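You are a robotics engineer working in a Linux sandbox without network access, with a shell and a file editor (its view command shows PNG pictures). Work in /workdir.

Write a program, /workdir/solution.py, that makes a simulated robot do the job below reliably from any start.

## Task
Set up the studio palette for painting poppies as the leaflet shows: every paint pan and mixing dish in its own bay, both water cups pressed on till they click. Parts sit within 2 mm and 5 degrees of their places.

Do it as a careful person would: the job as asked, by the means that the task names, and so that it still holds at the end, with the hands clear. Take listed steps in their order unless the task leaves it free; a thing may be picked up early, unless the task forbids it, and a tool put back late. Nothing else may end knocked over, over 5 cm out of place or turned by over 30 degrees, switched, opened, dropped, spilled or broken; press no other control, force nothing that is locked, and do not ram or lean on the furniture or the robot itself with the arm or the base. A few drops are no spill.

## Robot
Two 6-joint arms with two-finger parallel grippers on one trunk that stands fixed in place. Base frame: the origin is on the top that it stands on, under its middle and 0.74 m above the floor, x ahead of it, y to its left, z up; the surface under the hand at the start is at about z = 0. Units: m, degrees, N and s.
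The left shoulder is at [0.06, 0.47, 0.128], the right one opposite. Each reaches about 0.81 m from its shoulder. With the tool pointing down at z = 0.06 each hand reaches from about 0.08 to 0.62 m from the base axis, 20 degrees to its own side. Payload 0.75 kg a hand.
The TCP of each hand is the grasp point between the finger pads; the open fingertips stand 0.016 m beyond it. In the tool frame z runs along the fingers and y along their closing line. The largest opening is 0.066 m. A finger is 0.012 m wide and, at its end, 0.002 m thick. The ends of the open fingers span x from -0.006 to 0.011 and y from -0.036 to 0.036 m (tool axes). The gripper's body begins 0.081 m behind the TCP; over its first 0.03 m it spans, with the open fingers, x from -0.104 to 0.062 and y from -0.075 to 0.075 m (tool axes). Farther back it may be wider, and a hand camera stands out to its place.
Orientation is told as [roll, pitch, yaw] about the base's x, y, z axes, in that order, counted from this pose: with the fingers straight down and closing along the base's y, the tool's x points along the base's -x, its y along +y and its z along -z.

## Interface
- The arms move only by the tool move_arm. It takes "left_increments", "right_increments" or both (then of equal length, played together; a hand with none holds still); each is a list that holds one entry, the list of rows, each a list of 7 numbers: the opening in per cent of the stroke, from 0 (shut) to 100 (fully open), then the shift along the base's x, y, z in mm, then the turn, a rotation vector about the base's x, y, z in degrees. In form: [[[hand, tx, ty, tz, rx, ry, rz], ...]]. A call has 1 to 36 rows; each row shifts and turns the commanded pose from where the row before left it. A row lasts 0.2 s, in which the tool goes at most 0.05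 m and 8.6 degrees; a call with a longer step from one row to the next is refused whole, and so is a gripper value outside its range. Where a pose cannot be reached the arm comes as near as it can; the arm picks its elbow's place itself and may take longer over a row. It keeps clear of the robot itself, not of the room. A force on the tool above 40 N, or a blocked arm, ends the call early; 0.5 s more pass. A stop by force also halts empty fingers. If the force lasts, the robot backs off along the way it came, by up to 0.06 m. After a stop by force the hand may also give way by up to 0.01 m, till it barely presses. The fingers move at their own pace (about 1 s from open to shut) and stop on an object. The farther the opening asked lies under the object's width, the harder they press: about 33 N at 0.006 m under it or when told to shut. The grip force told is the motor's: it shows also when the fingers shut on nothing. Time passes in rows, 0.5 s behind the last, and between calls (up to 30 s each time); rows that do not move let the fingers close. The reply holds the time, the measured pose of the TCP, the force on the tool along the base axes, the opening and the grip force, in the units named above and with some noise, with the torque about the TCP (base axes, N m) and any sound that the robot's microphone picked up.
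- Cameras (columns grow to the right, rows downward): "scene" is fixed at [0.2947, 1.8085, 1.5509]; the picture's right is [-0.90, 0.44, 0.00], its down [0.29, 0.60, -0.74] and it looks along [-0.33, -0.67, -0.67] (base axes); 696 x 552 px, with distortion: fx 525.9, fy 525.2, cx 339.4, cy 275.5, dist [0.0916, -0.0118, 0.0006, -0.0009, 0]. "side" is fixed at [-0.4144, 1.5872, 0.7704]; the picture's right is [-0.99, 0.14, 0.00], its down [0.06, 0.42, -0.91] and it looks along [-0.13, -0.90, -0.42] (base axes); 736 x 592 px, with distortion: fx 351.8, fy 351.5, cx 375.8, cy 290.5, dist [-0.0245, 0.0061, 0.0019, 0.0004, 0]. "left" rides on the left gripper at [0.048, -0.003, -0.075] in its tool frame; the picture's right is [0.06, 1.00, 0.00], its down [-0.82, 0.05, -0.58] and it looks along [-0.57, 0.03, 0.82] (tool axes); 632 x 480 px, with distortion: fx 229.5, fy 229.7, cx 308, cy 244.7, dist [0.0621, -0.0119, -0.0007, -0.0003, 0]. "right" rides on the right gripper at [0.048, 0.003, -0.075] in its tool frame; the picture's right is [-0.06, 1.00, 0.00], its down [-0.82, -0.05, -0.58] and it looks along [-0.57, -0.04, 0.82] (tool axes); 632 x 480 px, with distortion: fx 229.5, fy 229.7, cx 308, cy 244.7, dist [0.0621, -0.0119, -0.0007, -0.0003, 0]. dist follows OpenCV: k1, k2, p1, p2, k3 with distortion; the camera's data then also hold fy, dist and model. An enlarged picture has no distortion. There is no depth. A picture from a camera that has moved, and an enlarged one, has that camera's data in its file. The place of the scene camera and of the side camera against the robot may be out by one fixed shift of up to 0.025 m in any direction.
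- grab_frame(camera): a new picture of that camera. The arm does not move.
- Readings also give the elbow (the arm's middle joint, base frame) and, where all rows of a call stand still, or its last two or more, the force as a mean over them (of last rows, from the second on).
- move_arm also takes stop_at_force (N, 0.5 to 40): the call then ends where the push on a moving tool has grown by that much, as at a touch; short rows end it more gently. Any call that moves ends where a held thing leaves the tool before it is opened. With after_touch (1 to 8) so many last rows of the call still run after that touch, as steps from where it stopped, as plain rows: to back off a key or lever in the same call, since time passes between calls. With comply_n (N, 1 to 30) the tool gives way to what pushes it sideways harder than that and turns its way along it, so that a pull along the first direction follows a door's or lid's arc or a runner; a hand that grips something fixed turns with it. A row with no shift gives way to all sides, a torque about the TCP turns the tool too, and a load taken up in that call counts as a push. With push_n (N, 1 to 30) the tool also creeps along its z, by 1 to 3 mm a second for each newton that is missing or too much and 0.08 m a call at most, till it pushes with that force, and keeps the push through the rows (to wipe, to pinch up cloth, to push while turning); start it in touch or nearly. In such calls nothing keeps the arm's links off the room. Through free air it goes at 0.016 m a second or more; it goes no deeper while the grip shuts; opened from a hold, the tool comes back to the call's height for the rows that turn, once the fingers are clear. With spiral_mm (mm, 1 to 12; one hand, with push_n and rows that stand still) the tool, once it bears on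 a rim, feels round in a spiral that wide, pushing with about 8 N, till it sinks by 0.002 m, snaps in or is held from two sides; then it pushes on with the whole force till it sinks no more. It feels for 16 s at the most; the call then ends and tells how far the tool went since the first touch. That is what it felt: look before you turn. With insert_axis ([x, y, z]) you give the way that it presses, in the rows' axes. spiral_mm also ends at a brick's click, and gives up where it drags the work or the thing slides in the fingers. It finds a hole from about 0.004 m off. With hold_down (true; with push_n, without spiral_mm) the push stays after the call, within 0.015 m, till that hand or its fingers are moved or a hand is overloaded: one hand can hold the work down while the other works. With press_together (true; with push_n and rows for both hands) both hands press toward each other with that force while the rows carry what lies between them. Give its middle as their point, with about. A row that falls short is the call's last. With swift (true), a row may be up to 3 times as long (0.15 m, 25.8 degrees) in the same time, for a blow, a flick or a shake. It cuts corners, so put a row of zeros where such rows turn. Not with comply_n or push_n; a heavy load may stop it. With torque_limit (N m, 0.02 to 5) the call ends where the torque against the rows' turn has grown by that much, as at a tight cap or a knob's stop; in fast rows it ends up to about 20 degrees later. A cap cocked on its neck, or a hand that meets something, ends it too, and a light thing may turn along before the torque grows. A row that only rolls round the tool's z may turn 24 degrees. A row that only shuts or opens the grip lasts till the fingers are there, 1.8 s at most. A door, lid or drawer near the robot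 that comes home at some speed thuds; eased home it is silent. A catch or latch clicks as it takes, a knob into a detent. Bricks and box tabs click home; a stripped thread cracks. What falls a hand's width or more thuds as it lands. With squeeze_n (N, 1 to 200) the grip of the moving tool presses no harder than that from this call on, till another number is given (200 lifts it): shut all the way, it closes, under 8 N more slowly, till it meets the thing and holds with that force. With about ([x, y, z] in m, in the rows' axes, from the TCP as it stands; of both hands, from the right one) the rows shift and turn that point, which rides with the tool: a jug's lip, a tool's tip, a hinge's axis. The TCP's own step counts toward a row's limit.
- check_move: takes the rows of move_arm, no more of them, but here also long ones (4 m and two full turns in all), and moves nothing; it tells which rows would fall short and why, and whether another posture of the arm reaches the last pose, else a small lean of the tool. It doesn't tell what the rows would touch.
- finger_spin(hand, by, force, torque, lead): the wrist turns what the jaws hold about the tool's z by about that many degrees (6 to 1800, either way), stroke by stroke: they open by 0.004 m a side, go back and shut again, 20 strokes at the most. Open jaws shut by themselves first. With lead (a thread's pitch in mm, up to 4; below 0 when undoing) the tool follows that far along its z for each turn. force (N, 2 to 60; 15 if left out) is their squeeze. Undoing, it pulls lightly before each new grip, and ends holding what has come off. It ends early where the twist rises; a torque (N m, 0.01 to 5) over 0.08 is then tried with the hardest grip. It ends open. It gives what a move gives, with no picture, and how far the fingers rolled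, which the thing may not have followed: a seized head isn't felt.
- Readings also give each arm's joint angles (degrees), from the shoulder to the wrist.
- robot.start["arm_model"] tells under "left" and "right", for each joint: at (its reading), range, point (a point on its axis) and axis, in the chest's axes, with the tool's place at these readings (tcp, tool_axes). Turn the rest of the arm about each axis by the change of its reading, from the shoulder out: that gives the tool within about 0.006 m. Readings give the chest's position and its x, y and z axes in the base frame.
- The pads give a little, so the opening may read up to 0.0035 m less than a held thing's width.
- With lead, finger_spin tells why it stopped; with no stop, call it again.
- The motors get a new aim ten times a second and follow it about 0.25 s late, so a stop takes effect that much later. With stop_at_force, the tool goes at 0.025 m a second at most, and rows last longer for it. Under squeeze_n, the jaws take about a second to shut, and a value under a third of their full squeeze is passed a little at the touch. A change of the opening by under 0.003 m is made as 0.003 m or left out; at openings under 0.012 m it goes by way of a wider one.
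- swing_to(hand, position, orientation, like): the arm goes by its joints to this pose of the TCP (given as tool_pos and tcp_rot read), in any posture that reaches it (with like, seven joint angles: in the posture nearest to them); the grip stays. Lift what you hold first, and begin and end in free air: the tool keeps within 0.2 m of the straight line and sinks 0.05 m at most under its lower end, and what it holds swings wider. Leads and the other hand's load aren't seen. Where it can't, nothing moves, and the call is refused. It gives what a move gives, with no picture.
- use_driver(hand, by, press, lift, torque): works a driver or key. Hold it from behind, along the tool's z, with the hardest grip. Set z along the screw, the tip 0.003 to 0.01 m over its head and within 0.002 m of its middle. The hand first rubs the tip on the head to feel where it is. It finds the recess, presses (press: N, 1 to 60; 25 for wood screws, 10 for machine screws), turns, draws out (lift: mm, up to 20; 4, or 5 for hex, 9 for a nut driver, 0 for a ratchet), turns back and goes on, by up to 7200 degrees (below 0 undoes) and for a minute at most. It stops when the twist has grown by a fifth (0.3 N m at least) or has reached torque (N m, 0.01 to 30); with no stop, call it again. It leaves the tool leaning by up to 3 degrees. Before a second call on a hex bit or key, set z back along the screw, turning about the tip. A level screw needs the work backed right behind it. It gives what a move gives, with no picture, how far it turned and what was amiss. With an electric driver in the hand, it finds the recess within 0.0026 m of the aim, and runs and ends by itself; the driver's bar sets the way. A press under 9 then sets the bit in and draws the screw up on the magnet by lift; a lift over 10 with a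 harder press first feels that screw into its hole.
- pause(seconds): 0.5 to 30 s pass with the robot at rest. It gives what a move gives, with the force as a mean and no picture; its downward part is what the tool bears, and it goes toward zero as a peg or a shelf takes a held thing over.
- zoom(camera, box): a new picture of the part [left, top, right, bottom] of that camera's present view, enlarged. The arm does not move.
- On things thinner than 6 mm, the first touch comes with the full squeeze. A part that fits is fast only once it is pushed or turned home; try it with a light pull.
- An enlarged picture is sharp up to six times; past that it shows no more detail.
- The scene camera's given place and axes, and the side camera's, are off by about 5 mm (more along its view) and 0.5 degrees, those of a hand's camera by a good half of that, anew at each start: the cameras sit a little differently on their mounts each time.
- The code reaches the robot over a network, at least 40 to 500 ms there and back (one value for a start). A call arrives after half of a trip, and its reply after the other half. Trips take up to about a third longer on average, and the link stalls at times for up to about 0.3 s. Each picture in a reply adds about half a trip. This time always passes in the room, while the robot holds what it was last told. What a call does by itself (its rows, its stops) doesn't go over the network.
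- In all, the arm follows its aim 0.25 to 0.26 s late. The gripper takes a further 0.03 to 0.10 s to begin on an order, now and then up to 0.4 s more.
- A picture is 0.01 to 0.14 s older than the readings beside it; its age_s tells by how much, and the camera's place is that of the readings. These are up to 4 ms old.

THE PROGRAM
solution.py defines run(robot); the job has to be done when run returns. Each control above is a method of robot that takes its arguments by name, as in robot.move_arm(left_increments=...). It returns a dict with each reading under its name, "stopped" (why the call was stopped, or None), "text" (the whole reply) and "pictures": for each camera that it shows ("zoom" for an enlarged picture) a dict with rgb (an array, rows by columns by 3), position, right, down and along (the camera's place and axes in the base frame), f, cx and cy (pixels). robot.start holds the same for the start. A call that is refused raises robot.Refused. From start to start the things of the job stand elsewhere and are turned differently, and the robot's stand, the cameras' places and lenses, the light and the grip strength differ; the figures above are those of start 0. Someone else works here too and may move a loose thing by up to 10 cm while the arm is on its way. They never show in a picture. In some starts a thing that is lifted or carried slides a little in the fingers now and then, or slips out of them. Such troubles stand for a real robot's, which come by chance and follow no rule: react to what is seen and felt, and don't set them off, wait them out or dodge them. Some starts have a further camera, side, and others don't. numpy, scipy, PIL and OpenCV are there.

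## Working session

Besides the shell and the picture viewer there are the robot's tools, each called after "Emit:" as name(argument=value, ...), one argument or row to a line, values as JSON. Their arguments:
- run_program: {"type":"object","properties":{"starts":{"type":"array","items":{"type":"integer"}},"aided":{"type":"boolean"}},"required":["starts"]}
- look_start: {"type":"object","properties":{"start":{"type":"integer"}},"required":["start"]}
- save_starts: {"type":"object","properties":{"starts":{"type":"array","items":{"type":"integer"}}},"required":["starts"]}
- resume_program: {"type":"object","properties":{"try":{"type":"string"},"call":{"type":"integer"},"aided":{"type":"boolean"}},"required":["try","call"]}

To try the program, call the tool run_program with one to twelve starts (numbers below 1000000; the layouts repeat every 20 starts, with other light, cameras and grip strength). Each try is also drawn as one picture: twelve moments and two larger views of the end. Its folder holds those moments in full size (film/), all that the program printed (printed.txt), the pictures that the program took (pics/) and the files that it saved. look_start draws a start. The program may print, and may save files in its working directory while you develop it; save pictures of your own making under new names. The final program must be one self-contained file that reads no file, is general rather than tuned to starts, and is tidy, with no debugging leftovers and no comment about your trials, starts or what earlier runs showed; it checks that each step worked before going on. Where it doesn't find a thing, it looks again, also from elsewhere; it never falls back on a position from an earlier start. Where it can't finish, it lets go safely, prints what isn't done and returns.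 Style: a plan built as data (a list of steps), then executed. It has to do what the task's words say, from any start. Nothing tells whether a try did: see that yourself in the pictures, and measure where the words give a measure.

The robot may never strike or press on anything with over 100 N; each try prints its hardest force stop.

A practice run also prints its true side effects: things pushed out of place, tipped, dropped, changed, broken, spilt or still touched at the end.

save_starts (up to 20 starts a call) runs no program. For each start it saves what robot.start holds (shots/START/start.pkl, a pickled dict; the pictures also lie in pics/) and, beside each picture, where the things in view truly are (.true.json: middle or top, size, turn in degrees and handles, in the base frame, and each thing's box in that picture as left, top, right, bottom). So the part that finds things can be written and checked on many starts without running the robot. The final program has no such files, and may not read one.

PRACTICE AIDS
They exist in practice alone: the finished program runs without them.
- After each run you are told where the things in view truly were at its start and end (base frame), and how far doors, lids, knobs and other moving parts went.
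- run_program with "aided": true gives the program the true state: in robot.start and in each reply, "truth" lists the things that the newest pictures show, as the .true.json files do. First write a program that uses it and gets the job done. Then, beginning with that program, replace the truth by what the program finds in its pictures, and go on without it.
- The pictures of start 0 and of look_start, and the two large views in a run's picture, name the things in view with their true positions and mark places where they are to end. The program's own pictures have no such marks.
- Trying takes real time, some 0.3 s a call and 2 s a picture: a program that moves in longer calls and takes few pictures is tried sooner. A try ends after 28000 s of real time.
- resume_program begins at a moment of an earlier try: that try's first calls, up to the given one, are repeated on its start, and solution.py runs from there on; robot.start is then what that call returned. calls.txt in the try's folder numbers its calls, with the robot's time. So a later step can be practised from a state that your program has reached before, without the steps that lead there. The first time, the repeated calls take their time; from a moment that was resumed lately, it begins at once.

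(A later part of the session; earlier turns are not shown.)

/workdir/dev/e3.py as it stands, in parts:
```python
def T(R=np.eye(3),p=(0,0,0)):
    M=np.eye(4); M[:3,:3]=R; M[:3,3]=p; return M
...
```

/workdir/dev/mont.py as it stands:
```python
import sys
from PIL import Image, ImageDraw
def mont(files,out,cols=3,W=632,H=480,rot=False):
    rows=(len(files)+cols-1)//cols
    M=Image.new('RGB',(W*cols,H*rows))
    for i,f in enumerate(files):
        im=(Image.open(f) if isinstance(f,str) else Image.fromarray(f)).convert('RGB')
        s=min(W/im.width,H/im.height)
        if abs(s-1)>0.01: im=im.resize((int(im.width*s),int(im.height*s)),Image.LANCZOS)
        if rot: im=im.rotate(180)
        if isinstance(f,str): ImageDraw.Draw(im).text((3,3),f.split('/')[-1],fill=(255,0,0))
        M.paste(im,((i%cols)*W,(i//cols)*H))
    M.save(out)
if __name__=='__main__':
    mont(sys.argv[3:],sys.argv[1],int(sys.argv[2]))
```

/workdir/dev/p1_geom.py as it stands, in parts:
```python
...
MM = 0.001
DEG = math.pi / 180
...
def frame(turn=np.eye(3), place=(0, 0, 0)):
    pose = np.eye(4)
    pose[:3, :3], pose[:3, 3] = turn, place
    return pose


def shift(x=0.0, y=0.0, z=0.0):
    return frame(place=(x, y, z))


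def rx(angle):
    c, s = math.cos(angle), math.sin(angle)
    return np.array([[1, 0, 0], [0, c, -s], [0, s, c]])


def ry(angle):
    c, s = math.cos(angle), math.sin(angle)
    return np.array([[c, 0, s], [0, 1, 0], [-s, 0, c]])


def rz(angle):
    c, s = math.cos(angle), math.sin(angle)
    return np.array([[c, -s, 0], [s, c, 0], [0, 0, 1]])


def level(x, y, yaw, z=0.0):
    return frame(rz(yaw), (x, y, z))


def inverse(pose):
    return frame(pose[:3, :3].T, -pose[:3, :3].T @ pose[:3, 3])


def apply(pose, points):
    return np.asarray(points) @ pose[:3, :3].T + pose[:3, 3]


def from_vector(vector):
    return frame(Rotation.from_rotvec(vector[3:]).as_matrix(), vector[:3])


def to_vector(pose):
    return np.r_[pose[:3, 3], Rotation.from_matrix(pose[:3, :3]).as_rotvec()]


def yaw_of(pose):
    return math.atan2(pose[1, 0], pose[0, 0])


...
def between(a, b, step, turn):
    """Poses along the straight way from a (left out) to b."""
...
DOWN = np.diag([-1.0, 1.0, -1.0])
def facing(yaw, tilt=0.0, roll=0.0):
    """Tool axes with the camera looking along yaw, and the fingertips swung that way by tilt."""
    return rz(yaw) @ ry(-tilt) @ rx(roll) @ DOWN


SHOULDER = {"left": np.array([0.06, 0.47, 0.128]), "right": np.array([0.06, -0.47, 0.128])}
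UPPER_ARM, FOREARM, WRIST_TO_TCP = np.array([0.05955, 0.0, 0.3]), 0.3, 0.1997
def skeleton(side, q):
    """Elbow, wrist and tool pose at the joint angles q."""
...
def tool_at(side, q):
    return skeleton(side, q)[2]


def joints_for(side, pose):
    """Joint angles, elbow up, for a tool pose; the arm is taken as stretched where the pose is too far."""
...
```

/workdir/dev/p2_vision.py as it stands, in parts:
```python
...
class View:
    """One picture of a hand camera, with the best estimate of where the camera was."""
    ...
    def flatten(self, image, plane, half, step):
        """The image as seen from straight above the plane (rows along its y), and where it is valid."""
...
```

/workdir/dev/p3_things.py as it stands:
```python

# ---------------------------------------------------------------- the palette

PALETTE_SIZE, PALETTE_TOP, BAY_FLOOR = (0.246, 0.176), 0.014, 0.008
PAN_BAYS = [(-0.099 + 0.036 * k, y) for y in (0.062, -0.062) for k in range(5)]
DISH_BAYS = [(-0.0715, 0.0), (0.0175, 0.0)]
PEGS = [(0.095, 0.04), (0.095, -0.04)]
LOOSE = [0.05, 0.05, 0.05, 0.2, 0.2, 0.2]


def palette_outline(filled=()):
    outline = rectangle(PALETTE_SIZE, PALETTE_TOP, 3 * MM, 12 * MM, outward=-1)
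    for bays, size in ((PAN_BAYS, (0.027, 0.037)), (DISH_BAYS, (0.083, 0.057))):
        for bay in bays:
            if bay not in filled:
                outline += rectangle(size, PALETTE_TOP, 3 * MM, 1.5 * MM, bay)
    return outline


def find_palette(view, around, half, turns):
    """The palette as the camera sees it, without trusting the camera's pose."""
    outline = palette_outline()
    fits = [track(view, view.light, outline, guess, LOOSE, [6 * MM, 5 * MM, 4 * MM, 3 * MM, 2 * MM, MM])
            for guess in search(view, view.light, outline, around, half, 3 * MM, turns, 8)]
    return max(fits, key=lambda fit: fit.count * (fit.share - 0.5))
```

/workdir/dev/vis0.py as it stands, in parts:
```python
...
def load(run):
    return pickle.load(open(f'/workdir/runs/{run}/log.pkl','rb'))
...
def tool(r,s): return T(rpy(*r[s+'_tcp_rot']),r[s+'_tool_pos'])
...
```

```bash
cd /workdir; cat > dev/p4_arm.py <<'E'

# ---------------------------------------------------------------- an arm

STROKE = 0.066


class Halted(Exception):
    """A move ended early."""


class Arm:
    """One arm, commanded in true poses: it makes up for its joints' errors and for their friction."""

    def __init__(self, robot, side):
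        self.robot, self.side = robot, side
        self.errors = np.zeros(6)
        self.mount = np.eye(4)
        self.bias, self.sense = np.zeros(6), np.zeros(6)
        self.play = np.array([0.15, 0.8, 0.3, 0.35, 0.35, 0.35]) * DEG
        self.opening = STROKE
        self.read(robot.start)
        self.aim = self.reading
        self.camera = inverse(self.reading) @ View(robot.start["pictures"][side]).told

    def read(self, reply):
        self.reply = reply
        turn = Rotation.from_euler("xyz", reply[self.side + "_tcp_rot"], degrees=True).as_matrix() @ DOWN
        self.reading = frame(turn, reply[self.side + "_tool_pos"])
        self.joints = joints_for(self.side, self.reading)
        self.width = reply[self.side + "_gripper_width"]

    @property
    def pose(self):
        return tool_at(self.side, self.joints + self.errors)

    def send(self, aims, **options):
        """Play these commanded poses, one to a row."""
        rows = []
        for aim in aims:
            for pose in between(self.aim, aim, 0.049, 8.4 * DEG):
                way = np.round((pose[:3, 3] - self.aim[:3, 3]) / MM, 1)
                spin = np.round(Rotation.from_matrix(pose[:3, :3] @ self.aim[:3, :3].T).as_rotvec(degrees=True), 1)
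                self.aim = frame(Rotation.from_rotvec(spin, degrees=True).as_matrix() @ self.aim[:3, :3],
                                 self.aim[:3, 3] + way * MM)
                rows.append([round(100 * self.opening / STROKE, 1), *way.tolist(), *spin.tolist()])
        for first in range(0, len(rows), 36):
            self.read(self.robot.move_arm(**{self.side + "_increments": [rows[first:first + 36]]}, **options))
            if self.reply["stopped"]:
                self.aim, self.sense = self.reading, np.zeros(6)
                raise Halted(self.reply["stopped"])

    def follow(self, path, rest=0, learn=True, **options):
        """Run through true joint angles, leading each joint by what its friction swallows."""
        last, aims, before = self.joints, [], self.sense
        start = self.joints
        for q in path:
            self.sense = np.clip(self.sense + (q - self.errors - last) / (0.5 * self.play), -1, 1)
            last = q - self.errors
            aims.append(tool_at(self.side, last + self.bias + self.play * self.sense))
        self.send(aims + aims[-1:] * rest, **options)
        if learn:
            miss = last - self.joints
            turned = (self.sense * before < -0.9) & (np.abs(last - start) > 3 * self.play)
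            growth = np.clip(0.15 * miss * self.sense, -0.2 * self.play, 0.2 * self.play) * turned
            self.play = np.clip(self.play + growth, 0.05 * DEG, 1.6 * DEG)
            self.bias = self.bias + miss - growth * self.sense

    def line(self, *poses, step=0.03, **options):
        path, last = [], self.pose
        for pose in poses:
            path += [joints_for(self.side, part) for part in between(last, pose, step, 200 * step * DEG)]
            last = pose
        self.follow(path, **options)

    def sweep(self, pose, **options):
        self.follow(joint_path(self.side, self.joints + self.errors, joints_for(self.side, pose)), **options)

    def swing(self, pose):
        """Go to a pose by the robot's own means, after which its commanded pose is known."""
        angles = Rotation.from_matrix(pose[:3, :3] @ DOWN).as_euler("xyz", degrees=True)
        self.read(self.robot.swing_to(hand=self.side, position=pose[:3, 3].tolist(), orientation=angles.tolist(),
                                      like=list(self.reply[self.side + "_joint angles"])))
        self.aim = self.reading if self.reply["stopped"] else pose

    def fingers(self, opening, **options):
        self.opening = min(STROKE, opening)
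        self.send([self.aim], **options)

    def look(self, box=None):
        reply = (self.robot.grab_frame(camera=self.side) if box is None
                 else self.robot.zoom(camera=self.side, box=[float(edge) for edge in box]))
        view = View(reply["pictures"][self.side if box is None else "zoom"])
        view.joints = joints_for(self.side, view.told @ inverse(self.camera))
        return self.place(view)

    def place(self, view):
        view.tool = tool_at(self.side, view.joints + self.errors)
        view.pose = view.tool @ self.camera @ self.mount
        return view

    def look_at(self, point, radius):
        """An enlarged picture that holds everything within radius of the point."""
        lens = self.robot.start["pictures"][self.side]
        height, width = lens["rgb"].shape[:2]
        local = apply(inverse(self.pose @ self.camera @ self.mount), point)
        local[2] = max(local[2], 0.02)
        middle = local[:2] / local[2] * lens["f"] + [lens["cx"], lens["cy"]]
        tall = np.clip(radius * lens["f"] * np.linalg.norm(local) / local[2] ** 2, height / 10, height / 2.4)
        half = np.array([tall * width / height, tall])
        middle = np.clip(middle, half, [width, height] - half)
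        return self.look([*(middle - half), *(middle + half)])

    def calibrate(self, sights):
        """Fit the joints' errors and the camera's mount to the palette as seen in (view, palette) pairs."""
        seen = [(view, inverse(view.pose) @ palette) for view, palette in sights]
        first = sights[0][1]

        def misfit(x):
            palette = level(*x[12:])
            rows = [x[:6] / (np.array([0.7, 1, 1, 4, 4, 4]) * DEG), x[6:9] / (5 * MM), x[9:12] / (0.3 * DEG)]
            for view, local in seen:
                camera = tool_at(self.side, view.joints + x[:6]) @ self.camera @ from_vector(x[6:12])
                rows.append(to_vector(inverse(palette) @ camera @ local) / ([0.3 * MM] * 3 + [0.08 * DEG] * 3))
            return np.concatenate(rows)

        start = np.r_[self.errors, to_vector(self.mount), first[:2, 3], yaw_of(first)]
        result = least_squares(misfit, start, loss="soft_l1", f_scale=2, x_scale=0.01)
        self.errors, self.mount = result.x[:6], from_vector(result.x[6:12])
        return level(*result.x[12:]), np.abs(result.fun[12:].reshape(-1, 6)).max(1)


def joint_path(side, start, end):
    a, b = tool_at(side, start), tool_at(side, end)
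    swung = np.abs(end - start)
    count = max(1, math.ceil(np.linalg.norm(a[:3, 3] - b[:3, 3]) / 0.03), math.ceil(swung.max() / (6 * DEG)))
    return [start + (end - start) * k / count for k in range(1, count + 1)]


def aimed(wrist, target, yaw, aside, camera):
    """The tool pose with that wrist point whose camera has the target in its free field, aside of the middle."""
    sight, turn = rx(aside) @ np.array([-math.sin(8 * DEG), 0, math.cos(8 * DEG)]), facing(yaw)
    for _ in range(8):
        pose = frame(turn, wrist + WRIST_TO_TCP * turn[:, 2])
        way = target - (pose @ camera)[:3, 3]
        turn = Rotation.from_rotvec(0.6 * np.cross(turn @ sight, way / np.linalg.norm(way))).as_matrix() @ turn
    return frame(turn, wrist + WRIST_TO_TCP * turn[:, 2])

E
cat > dev/logwrap.py <<'E'

# ---- development only
import pickle, time
LOG = []
class Logged:
    def __init__(s, robot):
        s._r = robot; s.start = robot.start; s.Refused = robot.Refused; s.truth = {}; s.n = 0; s.tag = None; s.keep = True
    def __getattr__(s, name):
        def call(**k):
            r = getattr(s._r, name)(**k); s.n += 1
            LOG.append(dict(n=s.n, name=name, k=k, tag=s.tag, r=r if s.keep else {a: b for a, b in r.items() if a != 'pictures'}))
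            if r.get('truth'): s.truth = r['truth']
            return r
        return call
def note(*a): print(*[np.round(x, 2) if isinstance(x, (np.ndarray, float)) else x for x in a])
def mmdeg(M): return to_vector(M) / ([MM] * 3 + [DEG] * 3)
def keep(**k): LOG.append(dict(name='note', **k))
def save(): pickle.dump(LOG, open('log.pkl', 'wb'))
np.set_printoptions(suppress=True, linewidth=200)
def park(side): return frame(facing(0), (0.33, 0.44 if side == 'left' else -0.44, 0.25))
def calib(arm, pal):
    sh = SHOULDER[arm.side]; d = pal[:3, 3] - sh; az = math.atan2(d[1], d[0]); far = math.hypot(*d[:2]); sg = 1 if arm.side == 'left' else -1
    sights = []
    for back, daz, z, dyaw, aside in ((.16, 0, .40, 0, 0), (.12, 8, .36, 55, 15), (.10, -8, .36, -55, -15), (.27, 0, .36, -35, 10), (.27, -12, .34, 35, -15), (.08, 0, .34, 100, 0), (.2,-20,.40,-90,0)):
        r = np.clip(far - back, .25, math.sqrt(.575 ** 2 - (z - sh[2]) ** 2)); a = az - sg * daz * DEG
        pose = aimed(np.array([sh[0] + r * math.cos(a), sh[1] + r * math.sin(a), z]), pal[:3, 3], az + sg * dyaw * DEG, sg * aside * DEG, arm.camera)
        arm.sweep(pose, rest=2); v = arm.look(); f = find_palette(v, pal, (.05, .05), np.arange(-12, 13, 3) * DEG)
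        note(arm.side, np.degrees(arm.joints), pose[:3, 3] * 100, f.count, f.share, mmdeg(inverse(pal) @ f.pose), 'miss', (arm.pose[:3, 3] - pose[:3, 3]) / MM)
        if f.share > .85 and f.count > 250: sights.append((v, f.pose))
    pal, res = arm.calibrate(sights)
    note('errors', arm.errors / DEG, 'mount', mmdeg(arm.mount), 'pal', pal[:2, 3] / MM, yaw_of(pal) / DEG, 'res', res, 'play', arm.play / DEG, 'bias', arm.bias / DEG)
    return pal
def setup(robot):
    arms = {s: Arm(robot, s) for s in ('left', 'right')}
    t = [t for t in robot.start['truth'] if t['name'] == 'studio palette'][0]
    pal = level(*t['centre'][:2], t['yaw'] * DEG)
    for a in arms.values():
        a.swing(park(a.side)); note('swing', mmdeg(inverse(park(a.side)) @ a.reading))
    return arms, pal
def truth_pose(robot, name):
    t = [t for t in robot.start['truth'] if t['name'].startswith(name)][0]
    return level(*t['centre'][:2], t['yaw'] * DEG)
E
cat > dev/e4.py <<'E'
def run(robot):
    robot = Logged(robot)
    try:
        arms, pal = setup(robot)
        for s in ('right', 'left'):
            p = calib(arms[s], pal); arms[s].sweep(park(s))
        keep(cal={s: (a.errors, a.mount, a.camera) for s, a in arms.items()})
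        L, R = arms['left'], arms['right']
        robot.tag = 'shape'
        for yaw in (90, 180, 0):
            R.sweep(frame(facing(yaw * DEG if yaw<170 else 175*DEG), (0.27, -0.12, 0.16)), rest=2)
            L.sweep(frame(facing(-90 * DEG, 60 * DEG), (0.27, 0.13, 0.17)), rest=2)
            for op in (.066, .03):
                R.fingers(op)
                v = L.look(); keep(view=v.pose, other=R.pose, op=R.width)
                v = L.look_at(R.pose[:3, 3] + [0, 0, .05], .11); keep(view=v.pose, other=R.pose, op=R.width)
            v = L.look_at(R.pose[:3, 3], .03); keep(view=v.pose, other=R.pose, op=R.width)
    finally: save()
E
cat > dev/build.sh <<'E'
#!/bin/sh
cd /workdir; cat dev/p1_geom.py dev/p2_vision.py dev/p3_things.py dev/p4_arm.py dev/logwrap.py "$@" > solution.py; python3 -m py_compile solution.py
E
chmod +x dev/build.sh; dev/build.sh dev/e4.py
```

```text
(no output)
```

Emit:
run_program(
  starts=[8],
  aided=true,
)

```text
start 8: the program ran to its end; ended at 116 s after 61 calls; force stops 0; side effects: none; picture: runs/008_start8/film.png
truly, at the start (base frame, m): studio palette middle [0.376, -0.011, 0.01], turned -90.0 degrees; scarlet paint pan middle [0.187, -0.064, 0.008], turned -152.0 degrees; rose paint pan middle [0.207, 0.007, 0.008], turned -20.0 degrees; sienna paint pan middle [0.496, 0.249, 0.008], turned -100.0 degrees; orange paint pan middle [0.456, -0.399, 0.008], turned 104.0 degrees; lemon paint pan middle [0.099, 0.119, 0.008], turned 73.0 degrees; grey paint pan middle [0.148, -0.312, 0.008], turned -99.0 degrees; ultramarine paint pan middle [0.361, -0.241, 0.008], turned -118.0 degrees; turquoise paint pan middle [0.237, 0.334, 0.008], turned 4.0 degrees; sap green paint pan middle [0.241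, 0.199, 0.008], turned 138.0 degrees; violet paint pan middle [0.113, -0.135, 0.008], turned -17.0 degrees; plain mixing dish middle [0.332, 0.271, 0.008], turned 58.0 degrees; divided mixing dish middle [0.433, -0.29, 0.008], turned -96.0 degrees; clip-on water cup middle [0.196, -0.149, 0.019], turned -93.0 degrees; clip-on water cup middle [0.221, 0.073, 0.019], turned 174.0 degrees; palette leaflet middle [0.593, -0.034, 0.133], turned -89.0 degrees
truly, at the end (base frame, m): studio palette middle [0.376, -0.011, 0.01], turned -90.0 degrees; scarlet paint pan middle [0.187, -0.064, 0.008], turned -152.0 degrees; rose paint pan middle [0.207, 0.007, 0.008], turned -20.0 degrees; sienna paint pan middle [0.496, 0.249, 0.008], turned -100.0 degrees; orange paint pan middle [0.456, -0.399, 0.008], turned 104.0 degrees; lemon paint pan middle [0.099, 0.119, 0.008], turned 73.0 degrees; grey paint pan middle [0.148, -0.312, 0.008], turned -99.0 degrees; ultramarine paint pan middle [0.361, -0.241, 0.008], turned -118.0 degrees; turquoise paint pan middle [0.237, 0.334, 0.008], turned 4.0 degrees; sap green paint pan middle [0.241, 0.199, 0.008], turned 138.0 degrees; violet paint pan middle [0.113, -0.135, 0.008], turned -17.0 degrees; plain mixing dish middle [0.332, 0.271, 0.008], turned 58.0 degrees; divided mixing dish middle [0.433, -0.29, 0.008], turned -96.0 degrees; clip-on water cup middle [0.196, -0.149, 0.019], turned -93.0 degrees; clip-on water cup middle [0.221, 0.073, 0.019], turned 174.0 degrees; palette leaflet middle [0.593, -0.034, 0.133], turned -89.0 degrees
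ht [55.41  8.53 86.63 -0.73 64.14 -0.33] [32.99 -8.11 21.54] 820 1.0 [ 8.75  9.88 -6.84  1.63 -3.23  0.76] miss [  0.43  -0.95 -13.26]
right [ 63.41  15.99  81.49 -18.06  75.31  72.36] [32.11 -8.13 17.14] 766 1.0 [ 4.95 13.47 -0.64  2.45 -2.34  0.53] miss [-0.04 -0.88  0.86]
right [ 47.47  20.04  75.71  17.81  78.48 -70.96] [34.01 -7.76 17.04] 755 1.0 [ 10.45   5.69 -11.17   1.44  -3.99   1.18] miss [-0.88  0.5  -0.39]
right [ 55.17 -12.7  115.95 -10.89  35.26 -19.15] [ 31.55 -14.03  20.95] 794 1.0 [ 5.73  6.48 -8.62  1.55 -3.12  1.13] miss [0.53 0.12 7.89]
right [ 43.79 -10.47 119.14  41.68  38.96 -15.33] [ 29.66 -12.99  20.3 ] 838 0.99 [  2.16  -5.62 -14.73   0.61  -2.97   2.77] miss [-1.79  0.66 -3.81]
right [55.57 25.14 71.94 -3.53 71.3  98.79] [36.18 -4.7  14.5 ] 669 0.98 [ 6.27  8.7  -5.83  2.15 -2.77  0.78] miss [ 1.38 -1.24 -2.94]
right [  35.33   -0.9    95.81   27.06   63.61 -113.69] [ 36.31 -15.58  23.18] 816 1.0 [ 13.99  -0.49 -19.01   0.57  -3.94   1.33] miss [-0.47  0.04  5.13]
errors [-0.   -0.43  0.15  3.74 -1.13 -0.84] mount [ 0.88 -0.53 -1.21 -0.27 -0.18 -0.14] pal [370.31   0.26] -88.87 res [1.06 0.91 1.55 1.2  0.58 0.98 1.15] play [0.18 0.57 0.26 0.28 0.18 0.25] bias [ 0.04 -0.59 -0.56 -0.1   0.14  0.12]
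left [-56.78  12.14  81.79   0.86  65.57   0.22] [33.11  6.01 21.53] 768 1.0 [-15.73   7.1  -11.32   2.15   5.3   -3.15] miss [ -0.07   1.02 -14.1 ]
left [-64.79  19.6   76.18  18.16  76.95 -72.14] [32.13  5.98 17.17] 800 1.0 [-10.84  16.01  -4.27   2.51   4.89  -2.54] miss [-1.37  0.43  0.27]
left [-48.51  23.94  69.55 -17.99  80.61  70.84] [34.21  5.76 17.07] 633 0.98 [-18.3   -1.18 -14.09   1.76   4.89  -4.03] miss [ 1.36 -0.05 -0.  ]
left [-56.72  -9.31 112.56  11.34  35.53  18.35] [31.81 11.97 20.94] 639 0.51 [-27.77   5.31 -16.28   1.48   3.03  -3.97] miss [-0.71 -0.27  7.54]
left [-44.56  -6.93 115.18 -43.08  39.83  16.54] [30.04 11.1  20.37] 809 0.96 [ -1.39 -10.81 -16.33   2.08   4.21  -5.51] miss [ 0.65 -0.93 -1.39]
left [-56.82  28.74  66.04   2.99  73.21 -98.46] [36.27  2.49 14.51] 746 0.99 [-12.25  14.7   -7.18   2.28   5.01  -3.21] miss [-0.52  1.15 -2.82]
left [-36.71   3.03  91.32 -27.1   64.89 113.47] [36.89 13.74 23.23] 657 0.32 [-51.93  18.28   7.39  -0.88   8.47  -4.08] miss [ 0.01 -0.52  2.38]
errors [ 0.   -0.19 -0.21 -4.24 -2.67 -1.98] mount [ 5.    0.04 -2.13 -0.16  0.18  0.09] pal [374.77 -23.02] -90.9 res [1.36 1.31 0.73 0.4  0.97] play [0.08 0.64 0.38 0.22 0.19 0.18] bias [ 0.05 -0.7  -0.65  0.03  0.09 -0.5 ]
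```

```bash
cd /workdir; ls runs/008_start8/pics/*.png | tail -15 | xargs -n1 basename | tr '\n' ' '; python3 dev/mont.py v/a.png 3 $(ls runs/008_start8/pics/*.png | tail -15 | sed -n '2p;4p;5p;7p;9p;10p;12p;14p;15p')
```

```text
051_left.png 052_zoom.png 054_left.png 055_zoom.png 056_zoom.png 061_left.png 062_zoom.png 064_left.png 065_zoom.png 066_zoom.png 071_left.png 072_zoom.png 074_left.png 075_zoom.png 076_zoom.png 
```

View /workdir/v/a.png

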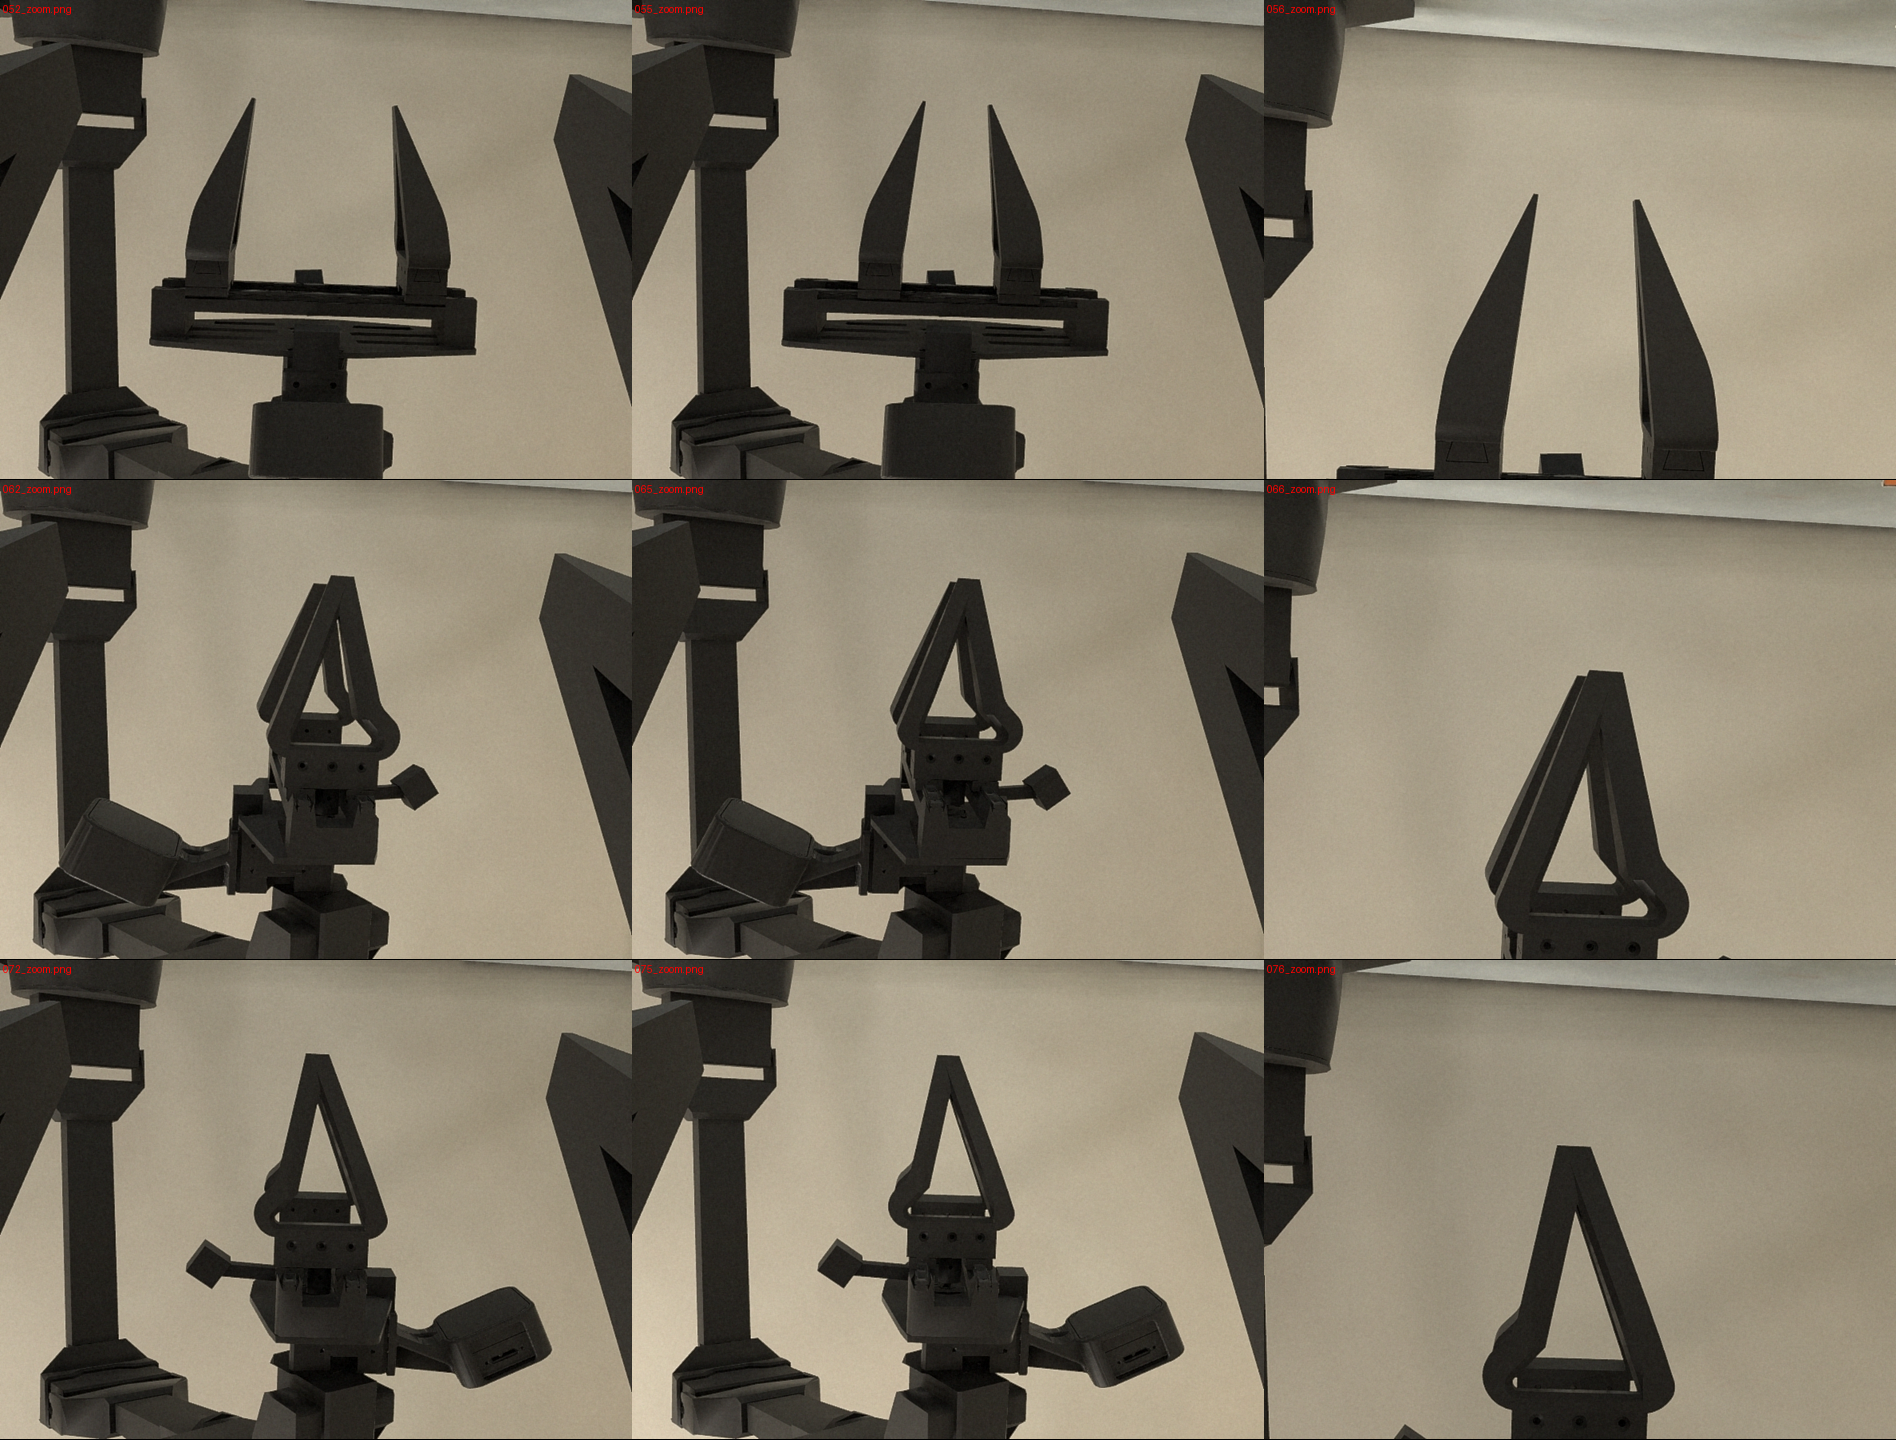

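```bash
cd /workdir; cat > dev/t2.py <<'E'
import sys,pickle,time,json
exec(open('dev/p1_geom.py').read()+open('dev/p2_vision.py').read()+open('dev/p3_things.py').read())
L=pickle.load(open('runs/008_start8/log.pkl','rb'))
def about(side,a): return shift(*SHOULDER[side])@frame(rz(a*DEG))@shift(*-SHOULDER[side])
N=[(L[i-1],e) for i,e in enumerate(L) if e['name']=='note' and 'view' in e]
out=[]
for k,axis,off in((1,'y',0),(11,'x',0),(13,'x',0.017)):
    p,e=N[k]; v=View(list(p['r']['pictures'].values())[0]); v.pose=about('left',1.1)@e['view']; tool=about('right',-1.15)@e['other']
    Rm=np.array([[1,0,0],[0,0,-1],[0,1,0.]]) if axis=='x' else np.array([[0,0,1],[1,0,0],[0,1,0.]])
    pl=tool@frame(Rm,(0,off,-0.06))
    im,_=v.flatten(v.rgb,pl,(.12,.09),.00035); im=np.clip(im*1.5,0,255).astype(np.uint8).copy()
    for x in range(-120,121,10):
        u=int(round((x*MM)/.00035+im.shape[1]//2)); cv2.line(im,(u,0),(u,im.shape[0]),(255,0,0) if x==0 else (90,160,255),1); cv2.putText(im,str(x),(u-8,10),0,.3,(255,255,0))
    for z in range(-150,31,10):
        u=int(round((z*MM+.06)/.00035+im.shape[0]//2)); cv2.line(im,(0,u),(im.shape[1],u),(255,0,0) if z==0 else (90,160,255),1); cv2.putText(im,str(z),(0,u),0,.3,(255,255,0))
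    out.append(im); print(e['op'],inverse(tool)@v.pose[:,3])
cv2.imwrite('v/a.png',np.hstack(out)[...,::-1])
E
python3 dev/t2.py
```

```text
0.0659 [-0.34963451  0.00515737 -0.01125974  1.        ]
0.0659 [ 0.0066999   0.35041997 -0.00627693  1.        ]
0.03 [ 0.00700161  0.35041738 -0.00640792  1.        ]
```

View /workdir/v/a.png

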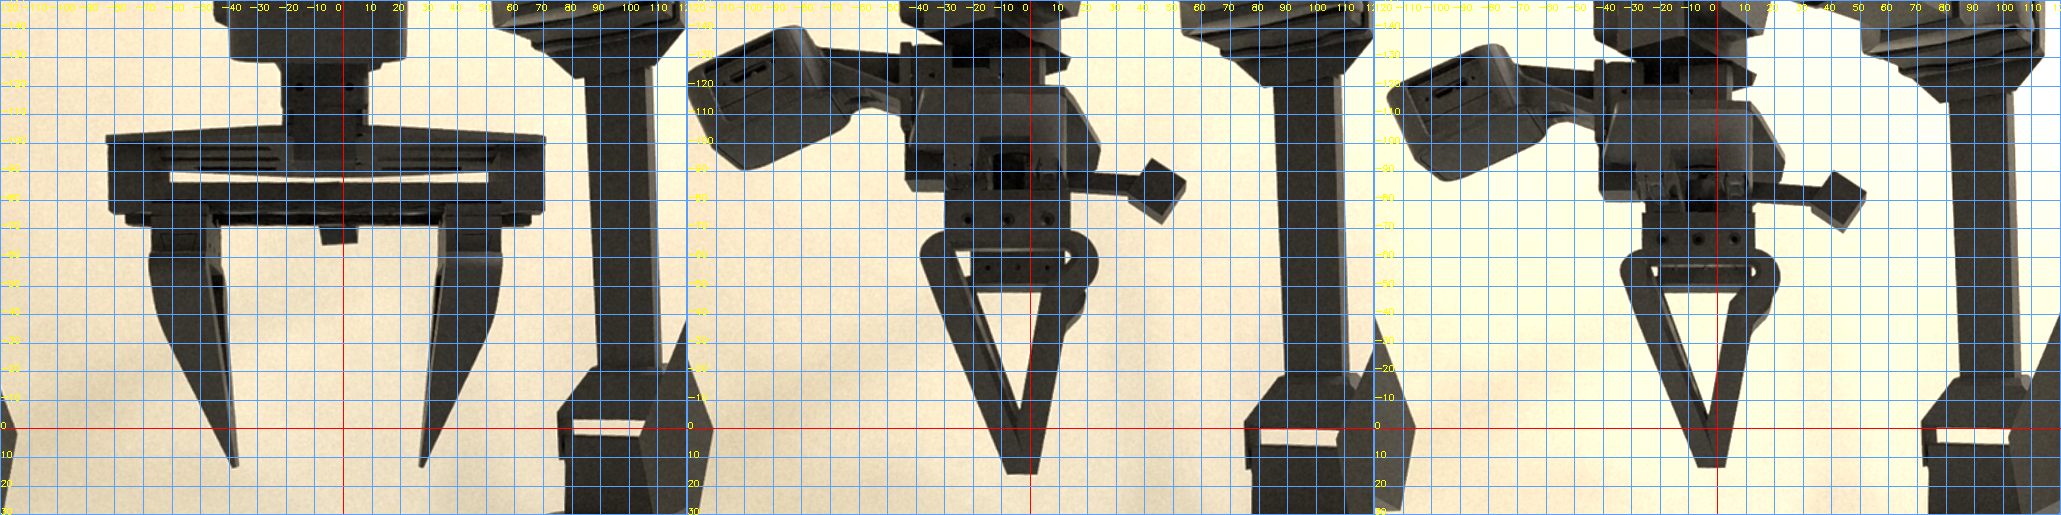

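```bash
cd /workdir; cat > dev/t3.py <<'E'
import sys,pickle,time,json
exec(open('dev/p1_geom.py').read()+open('dev/p2_vision.py').read()+open('dev/p3_things.py').read())
np.set_printoptions(suppress=True,linewidth=250,precision=2)
L=pickle.load(open('runs/008_start8/log.pkl','rb'))
cal=[e for e in L if e['name']=='note' and 'cal' in e][0]['cal']
pal=level(.376,-.011,-90*DEG); S=[]
for e in L:
    if e['name']=='grab_frame' and e['tag'] is None:
        s=e['k']['camera']; v=View(e['r']['pictures'][s]); er,mo,cam=cal[s]
        q=joints_for(s,v.told@inverse(cam)); v.pose=tool_at(s,q+er)@cam@mo
        f=find_palette(v,pal,(.05,.05),np.arange(-12,13,3)*DEG); S.append((s,q,inverse(v.pose)@f.pose)); print(s,f.count,round(f.share,2),end='; ')
print()
for mode in ('joint','truth','joint+sag','truth+sag','joint+top','truth+top'):
    def misfit(x):
        P=level(*x[24:27],z=x[31]); rows=[x[27:31]/(DEG*(2 if 'sag' in mode else 1e-3)),x[31:]/(2*MM if 'top' in mode else 1e-6),(x[24:27]-[.376,-.011,-90*DEG])/([.3*MM,.3*MM,.3*DEG] if 'truth' in mode else [1,1,1])]
        for k in(0,12): rows+=[x[k:k+6]/(np.array([1,1,1,4,4,4])*DEG),x[k+6:k+9]/(5*MM),x[k+9:k+12]/(.3*DEG)]
        for s,q,loc in S:
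            k=0 if s=='left' else 12; y=x[k:k+12]; el,wr,to=skeleton(s,q); r=np.hypot(*(wr-SHOULDER[s])[:2]); re=np.hypot(*(wr-el)[:2])
            d=y[:6].copy(); d[1]+=x[27+k//6]*(r-.45); d[2]+=x[28+k//6]*(re-.29)
            rows.append(to_vector(inverse(P)@tool_at(s,q+d)@cal[s][2]@from_vector(y[6:])@loc)/([.3*MM]*3+[.08*DEG]*3))
        return np.concatenate(rows)
    r=least_squares(misfit,np.r_[np.zeros(24),.376,-.011,-90*DEG,np.zeros(5)],x_scale=.01)
    sd=np.sqrt(np.diag(np.linalg.inv(r.jac.T@r.jac)))
    print(mode,round(r.cost,1),'pal',r.x[24:26]/MM,round(r.x[26]/DEG,2),sd[24:26]/MM,'sag',r.x[27:31]/DEG,'top',r.x[31]/MM)
    for k in(0,12): print('   ',r.x[k:k+6]/DEG,r.x[k+6:k+9]/MM,r.x[k+9:k+12]/DEG,'sd',sd[k:k+6]/DEG,sd[k+6:k+9]/MM)
E
python3 dev/t3.py
```

```text
right 820 1.0; right 766 1.0; right 755 1.0; right 794 1.0; right 838 0.99; right 669 0.98; right 816 1.0; left 768 1.0; left 800 1.0; left 633 0.98; left 674 1.0; left 809 0.96; left 746 0.99; left 772 1.0; 
joint 153.1 pal [384.13 -13.16] -90.2 [0.38 0.36] sag [0. 0. 0. 0.] top -8.120453351705198e-07
    [ 1.34 -0.47  0.24 -4.29 -2.66 -1.42] [ 6.1   0.23 -3.25] [-0.22 -0.01 -0.04] sd [0.04 0.09 0.1  0.03 0.04 0.3 ] [0.33 0.26 0.29]
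    [-1.96 -0.79  0.65  3.76 -1.12 -1.39] [-0.15 -0.45 -1.93] [-0.32 -0.02 -0.02] sd [0.04 0.09 0.1  0.03 0.04 0.31] [0.33 0.25 0.27]
truth 306.7 pal [379.14 -11.96] -90.14 [0.24 0.23] sag [0. 0. 0. 0.] top 5.979168988979249e-07
    [ 1.05 -1.14  1.08 -4.32 -2.81 -1.66] [ 5.67 -0.28 -3.25] [-0.25  0.06  0.01] sd [0.03 0.08 0.08 0.03 0.04 0.3 ] [0.33 0.25 0.29]
    [-1.51 -1.18  1.11  3.79 -1.22 -1.1 ] [ 0.41 -0.74 -1.82] [-0.32 -0.11 -0.08] sd [0.03 0.07 0.08 0.03 0.04 0.3 ] [0.33 0.25 0.27]
joint+sag 88.8 pal [380.17 -14.06] -90.25 [0.52 0.7 ] sag [ 1.38 -0.29  2.05 -0.1 ] top 1.6506577208042646e-06
    [ 0.97 -0.85  0.76 -4.27 -2.83 -1.66] [ 5.69 -0.09 -2.85] [-0.17  0.04 -0.01] sd [0.07 0.13 0.17 0.03 0.05 0.31] [0.34 0.26 0.29]
    [-1.71 -1.38  1.51  3.75 -1.35 -1.15] [ 0.2  -0.69 -1.67] [-0.25 -0.05 -0.04] sd [0.06 0.13 0.16 0.03 0.05 0.31] [0.33 0.25 0.28]
truth+sag 122.3 pal [377.06 -11.51] -90.1 [0.26 0.28] sag [2.61 1.43 1.93 1.04] top 3.4137685025969068e-06
    [ 0.89 -1.57  1.72 -4.27 -3.05 -1.82] [ 5.5  -0.49 -2.74] [-0.15  0.06  0.01] sd [0.04 0.08 0.09 0.03 0.05 0.3 ] [0.33 0.25 0.29]
    [-1.29 -1.39  1.49  3.75 -1.38 -0.93] [ 0.59 -0.77 -1.49] [-0.24 -0.12 -0.09] sd [0.04 0.08 0.09 0.03 0.05 0.3 ] [0.33 0.25 0.27]
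joint+top 153.0 pal [384.14 -13.17] -90.2 [0.38 0.36] sag [0. 0. 0. 0.] top -0.254649784200732
    [ 1.34 -0.47  0.26 -4.29 -2.68 -1.41] [ 6.1   0.11 -3.15] [-0.22 -0.01 -0.04] sd [0.04 0.09 0.11 0.03 0.06 0.31] [0.33 0.35 0.37]
    [-1.97 -0.79  0.67  3.76 -1.14 -1.39] [-0.15 -0.56 -1.83] [-0.32 -0.01 -0.02] sd [0.04 0.09 0.11 0.03 0.06 0.31] [0.33 0.35 0.35]
truth+top 306.7 pal [379.13 -11.96] -90.14 [0.24 0.23] sag [0. 0. 0. 0.] top 0.18874644301261304
    [ 1.05 -1.14  1.06 -4.32 -2.8  -1.66] [ 5.66 -0.2  -3.32] [-0.25  0.06  0.01] sd [0.03 0.08 0.09 0.03 0.05 0.3 ] [0.33 0.35 0.37]
    [-1.51 -1.18  1.09  3.79 -1.21 -1.09] [ 0.41 -0.66 -1.89] [-0.32 -0.11 -0.08] sd [0.03 0.07 0.09 0.03 0.06 0.3 ] [0.33 0.35 0.35]
```

```bash
cd /workdir; cat > dev/t4.py <<'E'
import sys,pickle,time,json
exec(open('dev/p1_geom.py').read()+open('dev/p2_vision.py').read()+open('dev/p3_things.py').read())
np.set_printoptions(suppress=True,linewidth=250,precision=2)
ALL=pickle.load(open('dev/layouts.pkl','rb'))
def loads(side,q):
    el,wr,to=skeleton(side,q); sh=SHOULDER[side]; hand=wr+0.11*to[:3,2]
    pts=[(sh+.7*(el-sh),.8),((el+wr)/2+.1*(wr-el),.85),(hand,.9)]
    U=rz(q[0])@ry(q[1]); F=U@ry(q[2]); W=F@rz(q[3])
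    tq=lambda ax,o,P:sum(ax@np.cross(p-o,[0,0,-9.81*m]) for p,m in P)
    return np.array([0,tq(U[:,1],sh,pts),tq(U[:,1],el,pts[1:]),tq(F[:,2],wr,pts[2:]),tq(W[:,1],wr,pts[2:]),0])
def data(run):
    import os
    f=f'dev/sights_{run}.pkl'
    if os.path.exists(f): return pickle.load(open(f,'rb'))
    L=pickle.load(open(f'runs/{run}/log.pkl','rb')); n=int(run.split('start')[1]); st=pickle.load(open(f'shots/{n}/start.pkl','rb'))
    t=[t for t in ALL[n] if t['name']=='studio palette'][0]; pal=level(*t['centre'][:2],t['yaw']*DEG); S=[]
    cam={s:inverse(frame(Rotation.from_euler('xyz',st[s+'_tcp_rot'],degrees=True).as_matrix()@DOWN,st[s+'_tool_pos']))@View(st['pictures'][s]).told for s in('left','right')}
    P=[(e['side'],e['pic']) for e in L if e.get('kind')=='pic' and e['tag']=='pose']+[(e['k']['camera'],e['r']['pictures'][e['k']['camera']]) for e in L if e.get('name')=='grab_frame' and e['tag'] is None]
    for s,p in P:
        v=View(p); f_=find_palette(v,pal,(.05,.05),np.arange(-12,13,3)*DEG)
        if f_.share>.9 and f_.count>400: S.append((s,joints_for(s,v.told@inverse(cam[s])),inverse(v.pose)@f_.pose))
    pickle.dump((S,cam,pal),open(f,'wb')); return S,cam,pal
for run in ('005_start8','005_start11','005_start6','008_start8'):
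  S,cam,pal=data(run); TQ=[loads(s,q) for s,q,_ in S]
  p0=np.r_[pal[:2,3],yaw_of(pal)]
  for mode in ('truth','truth+sag','joint+sag'):
    def misfit(x):
        P=level(*x[24:27]); rows=[x[27:35]/(DEG*(1 if 'sag' in mode else 1e-4)),(x[24:27]-p0)/([.3*MM,.3*MM,.3*DEG] if 'truth' in mode else [1,1,1])]
        for k in(0,12): rows+=[x[k:k+6]/(np.array([1,1,1,4,4,4])*DEG),x[k+6:k+9]/(5*MM),x[k+9:k+12]/(.3*DEG)]
        for (s,q,loc),tq in zip(S,TQ):
            k=0 if s=='left' else 12; y=x[k:k+12]
            d=y[:6]+np.r_[0,x[27+k//3:31+k//3],0]*(tq-[0,7,3.5,0,0,0])
            rows.append(to_vector(inverse(P)@tool_at(s,q+d)@cam[s]@from_vector(y[6:])@loc)/([.3*MM]*3+[.08*DEG]*3))
        return np.concatenate(rows)
    r=least_squares(misfit,np.r_[np.zeros(24),p0,np.zeros(8)],x_scale=.01,loss='soft_l1',f_scale=2)
    sd=np.sqrt(np.diag(np.linalg.inv(r.jac.T@r.jac)))
    print(run,len(S),mode,round(r.cost,1),'pal',(r.x[24:26]-p0[:2])/MM,'sag',r.x[27:35]/DEG,'sd',sd[27:31]/DEG,'rms',np.sqrt((r.fun[35:].reshape(-1,6)**2).mean(0))*([.3]*3+[.08]*3))
    if mode=='truth+sag':
      for k in(0,12): print('   ',r.x[k:k+6]/DEG,r.x[k+6:k+9]/MM,r.x[k+9:k+12]/DEG)
print(np.mean(TQ,0),np.std(TQ,0))
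E
time python3 dev/t4.py
```

```text
005_start8 39 truth 217.2 pal [10.11 -1.26] sag [ 0. -0.  0. -0.  0. -0. -0. -0.] sd [0. 0. 0. 0.] rms [0.4  0.44 0.5  0.08 0.07 0.06]
005_start8 39 truth+sag 148.4 pal [ 6.58 -0.13] sag [ 0.11 -0.24  0.44  0.28  0.03  0.06 -0.   -0.35] sd [0.01 0.12 0.15 0.15] rms [0.39 0.39 0.21 0.08 0.08 0.04]
    [ 1.18 -1.49  1.14 -4.09 -2.64 -1.59] [ 7.22 -2.54 -0.44] [-0.18 -0.05 -0.07]
    [-1.66 -0.87  0.71  3.69 -1.2  -1.17] [ 0.46 -0.78 -1.55] [-0.28 -0.07 -0.06]
005_start8 39 joint+sag 100.9 pal [ 8.5  -0.85] sag [ 0.08 -0.15  0.25  0.21  0.02  0.05 -0.02 -0.35] sd [0.01 0.12 0.15 0.15] rms [0.34 0.4  0.19 0.09 0.07 0.05]
005_start11 43 truth 135.3 pal [ 6.48 -1.83] sag [ 0. -0. -0. -0.  0. -0. -0. -0.] sd [0. 0. 0. 0.] rms [0.3  0.24 0.4  0.04 0.05 0.04]
005_start11 43 truth+sag 103.8 pal [ 4.4 -0.7] sag [ 0.07 -0.08  0.16  0.26  0.01 -0.02 -0.15 -0.25] sd [0.01 0.08 0.19 0.12] rms [0.27 0.26 0.26 0.06 0.06 0.03]
    [ 0.49 -0.76  0.72 -2.27 -2.48  4.69] [ 1.79 -3.07  3.41] [0.07 0.17 0.14]
    [-1.09 -0.36  0.22  2.25  0.02 -0.54] [ 1.94  1.1  -8.52] [-0.08 -0.18 -0.13]
005_start11 43 joint+sag 65.0 pal [ 6.01 -1.97] sag [ 0.04 -0.04 -0.05  0.17  0.01 -0.03 -0.11 -0.25] sd [0.01 0.07 0.19 0.12] rms [0.27 0.21 0.26 0.05 0.05 0.03]
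005_start6 44 truth 74.2 pal [0.38 2.41] sag [-0. -0.  0.  0.  0. -0. -0. -0.] sd [0. 0. 0. 0.] rms [0.25 0.2  0.24 0.06 0.05 0.04]
005_start6 44 truth+sag 71.0 pal [0.45 2.14] sag [-0.01 -0.04  0.05  0.08  0.   -0.01 -0.14 -0.2 ] sd [0.01 0.08 0.13 0.16] rms [0.25 0.19 0.24 0.06 0.05 0.03]
    [ 0.11  0.06 -0.35  0.53  0.81 -2.04] [-0.53  3.86 -3.45] [-0.03 -0.02 -0.02]
    [-0.01  0.02 -0.26  1.71 -1.33 -0.35] [-2.21  0.35 -2.44] [0.2  0.33 0.23]
005_start6 44 joint+sag 54.6 pal [1.08 3.09] sag [-0.   -0.03  0.09  0.09 -0.02 -0.03 -0.23 -0.14] sd [0.01 0.08 0.13 0.17] rms [0.24 0.17 0.24 0.06 0.04 0.03]
008_start8 12 truth 117.7 pal [5.83 0.12] sag [ 0. -0.  0. -0.  0. -0.  0. -0.] sd [0. 0. 0. 0.] rms [0.62 0.34 0.89 0.12 0.07 0.1 ]
008_start8 12 truth+sag 63.2 pal [0.71 0.01] sag [ 0.17  0.27  0.7  -0.16  0.08 -0.12  0.13 -0.07] sd [0.02 0.33 0.24 0.45] rms [0.46 0.31 0.26 0.15 0.15 0.05]
    [ 0.83 -2.09  1.72 -4.23 -2.89 -2.01] [ 5.37 -1.61 -0.88] [-0.26  0.12  0.05]
    [-1.24 -1.41  1.51  3.77 -1.3  -0.96] [ 0.6  -0.83 -1.41] [-0.25 -0.11 -0.09]
008_start8 12 joint+sag 49.2 pal [ 5.28 -0.9 ] sag [ 0.1   0.26  0.14 -0.33  0.05  0.03 -0.03 -0.33] sd [0.03 0.31 0.25 0.44] rms [0.38 0.21 0.2  0.15 0.12 0.08]
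[ 0.    6.88  4.4  -0.02  0.26  0.  ] [0.   1.46 0.14 0.26 0.15 0.  ]
real	1m11.552s
user	1m9.720s
sys	0m0.592s
```

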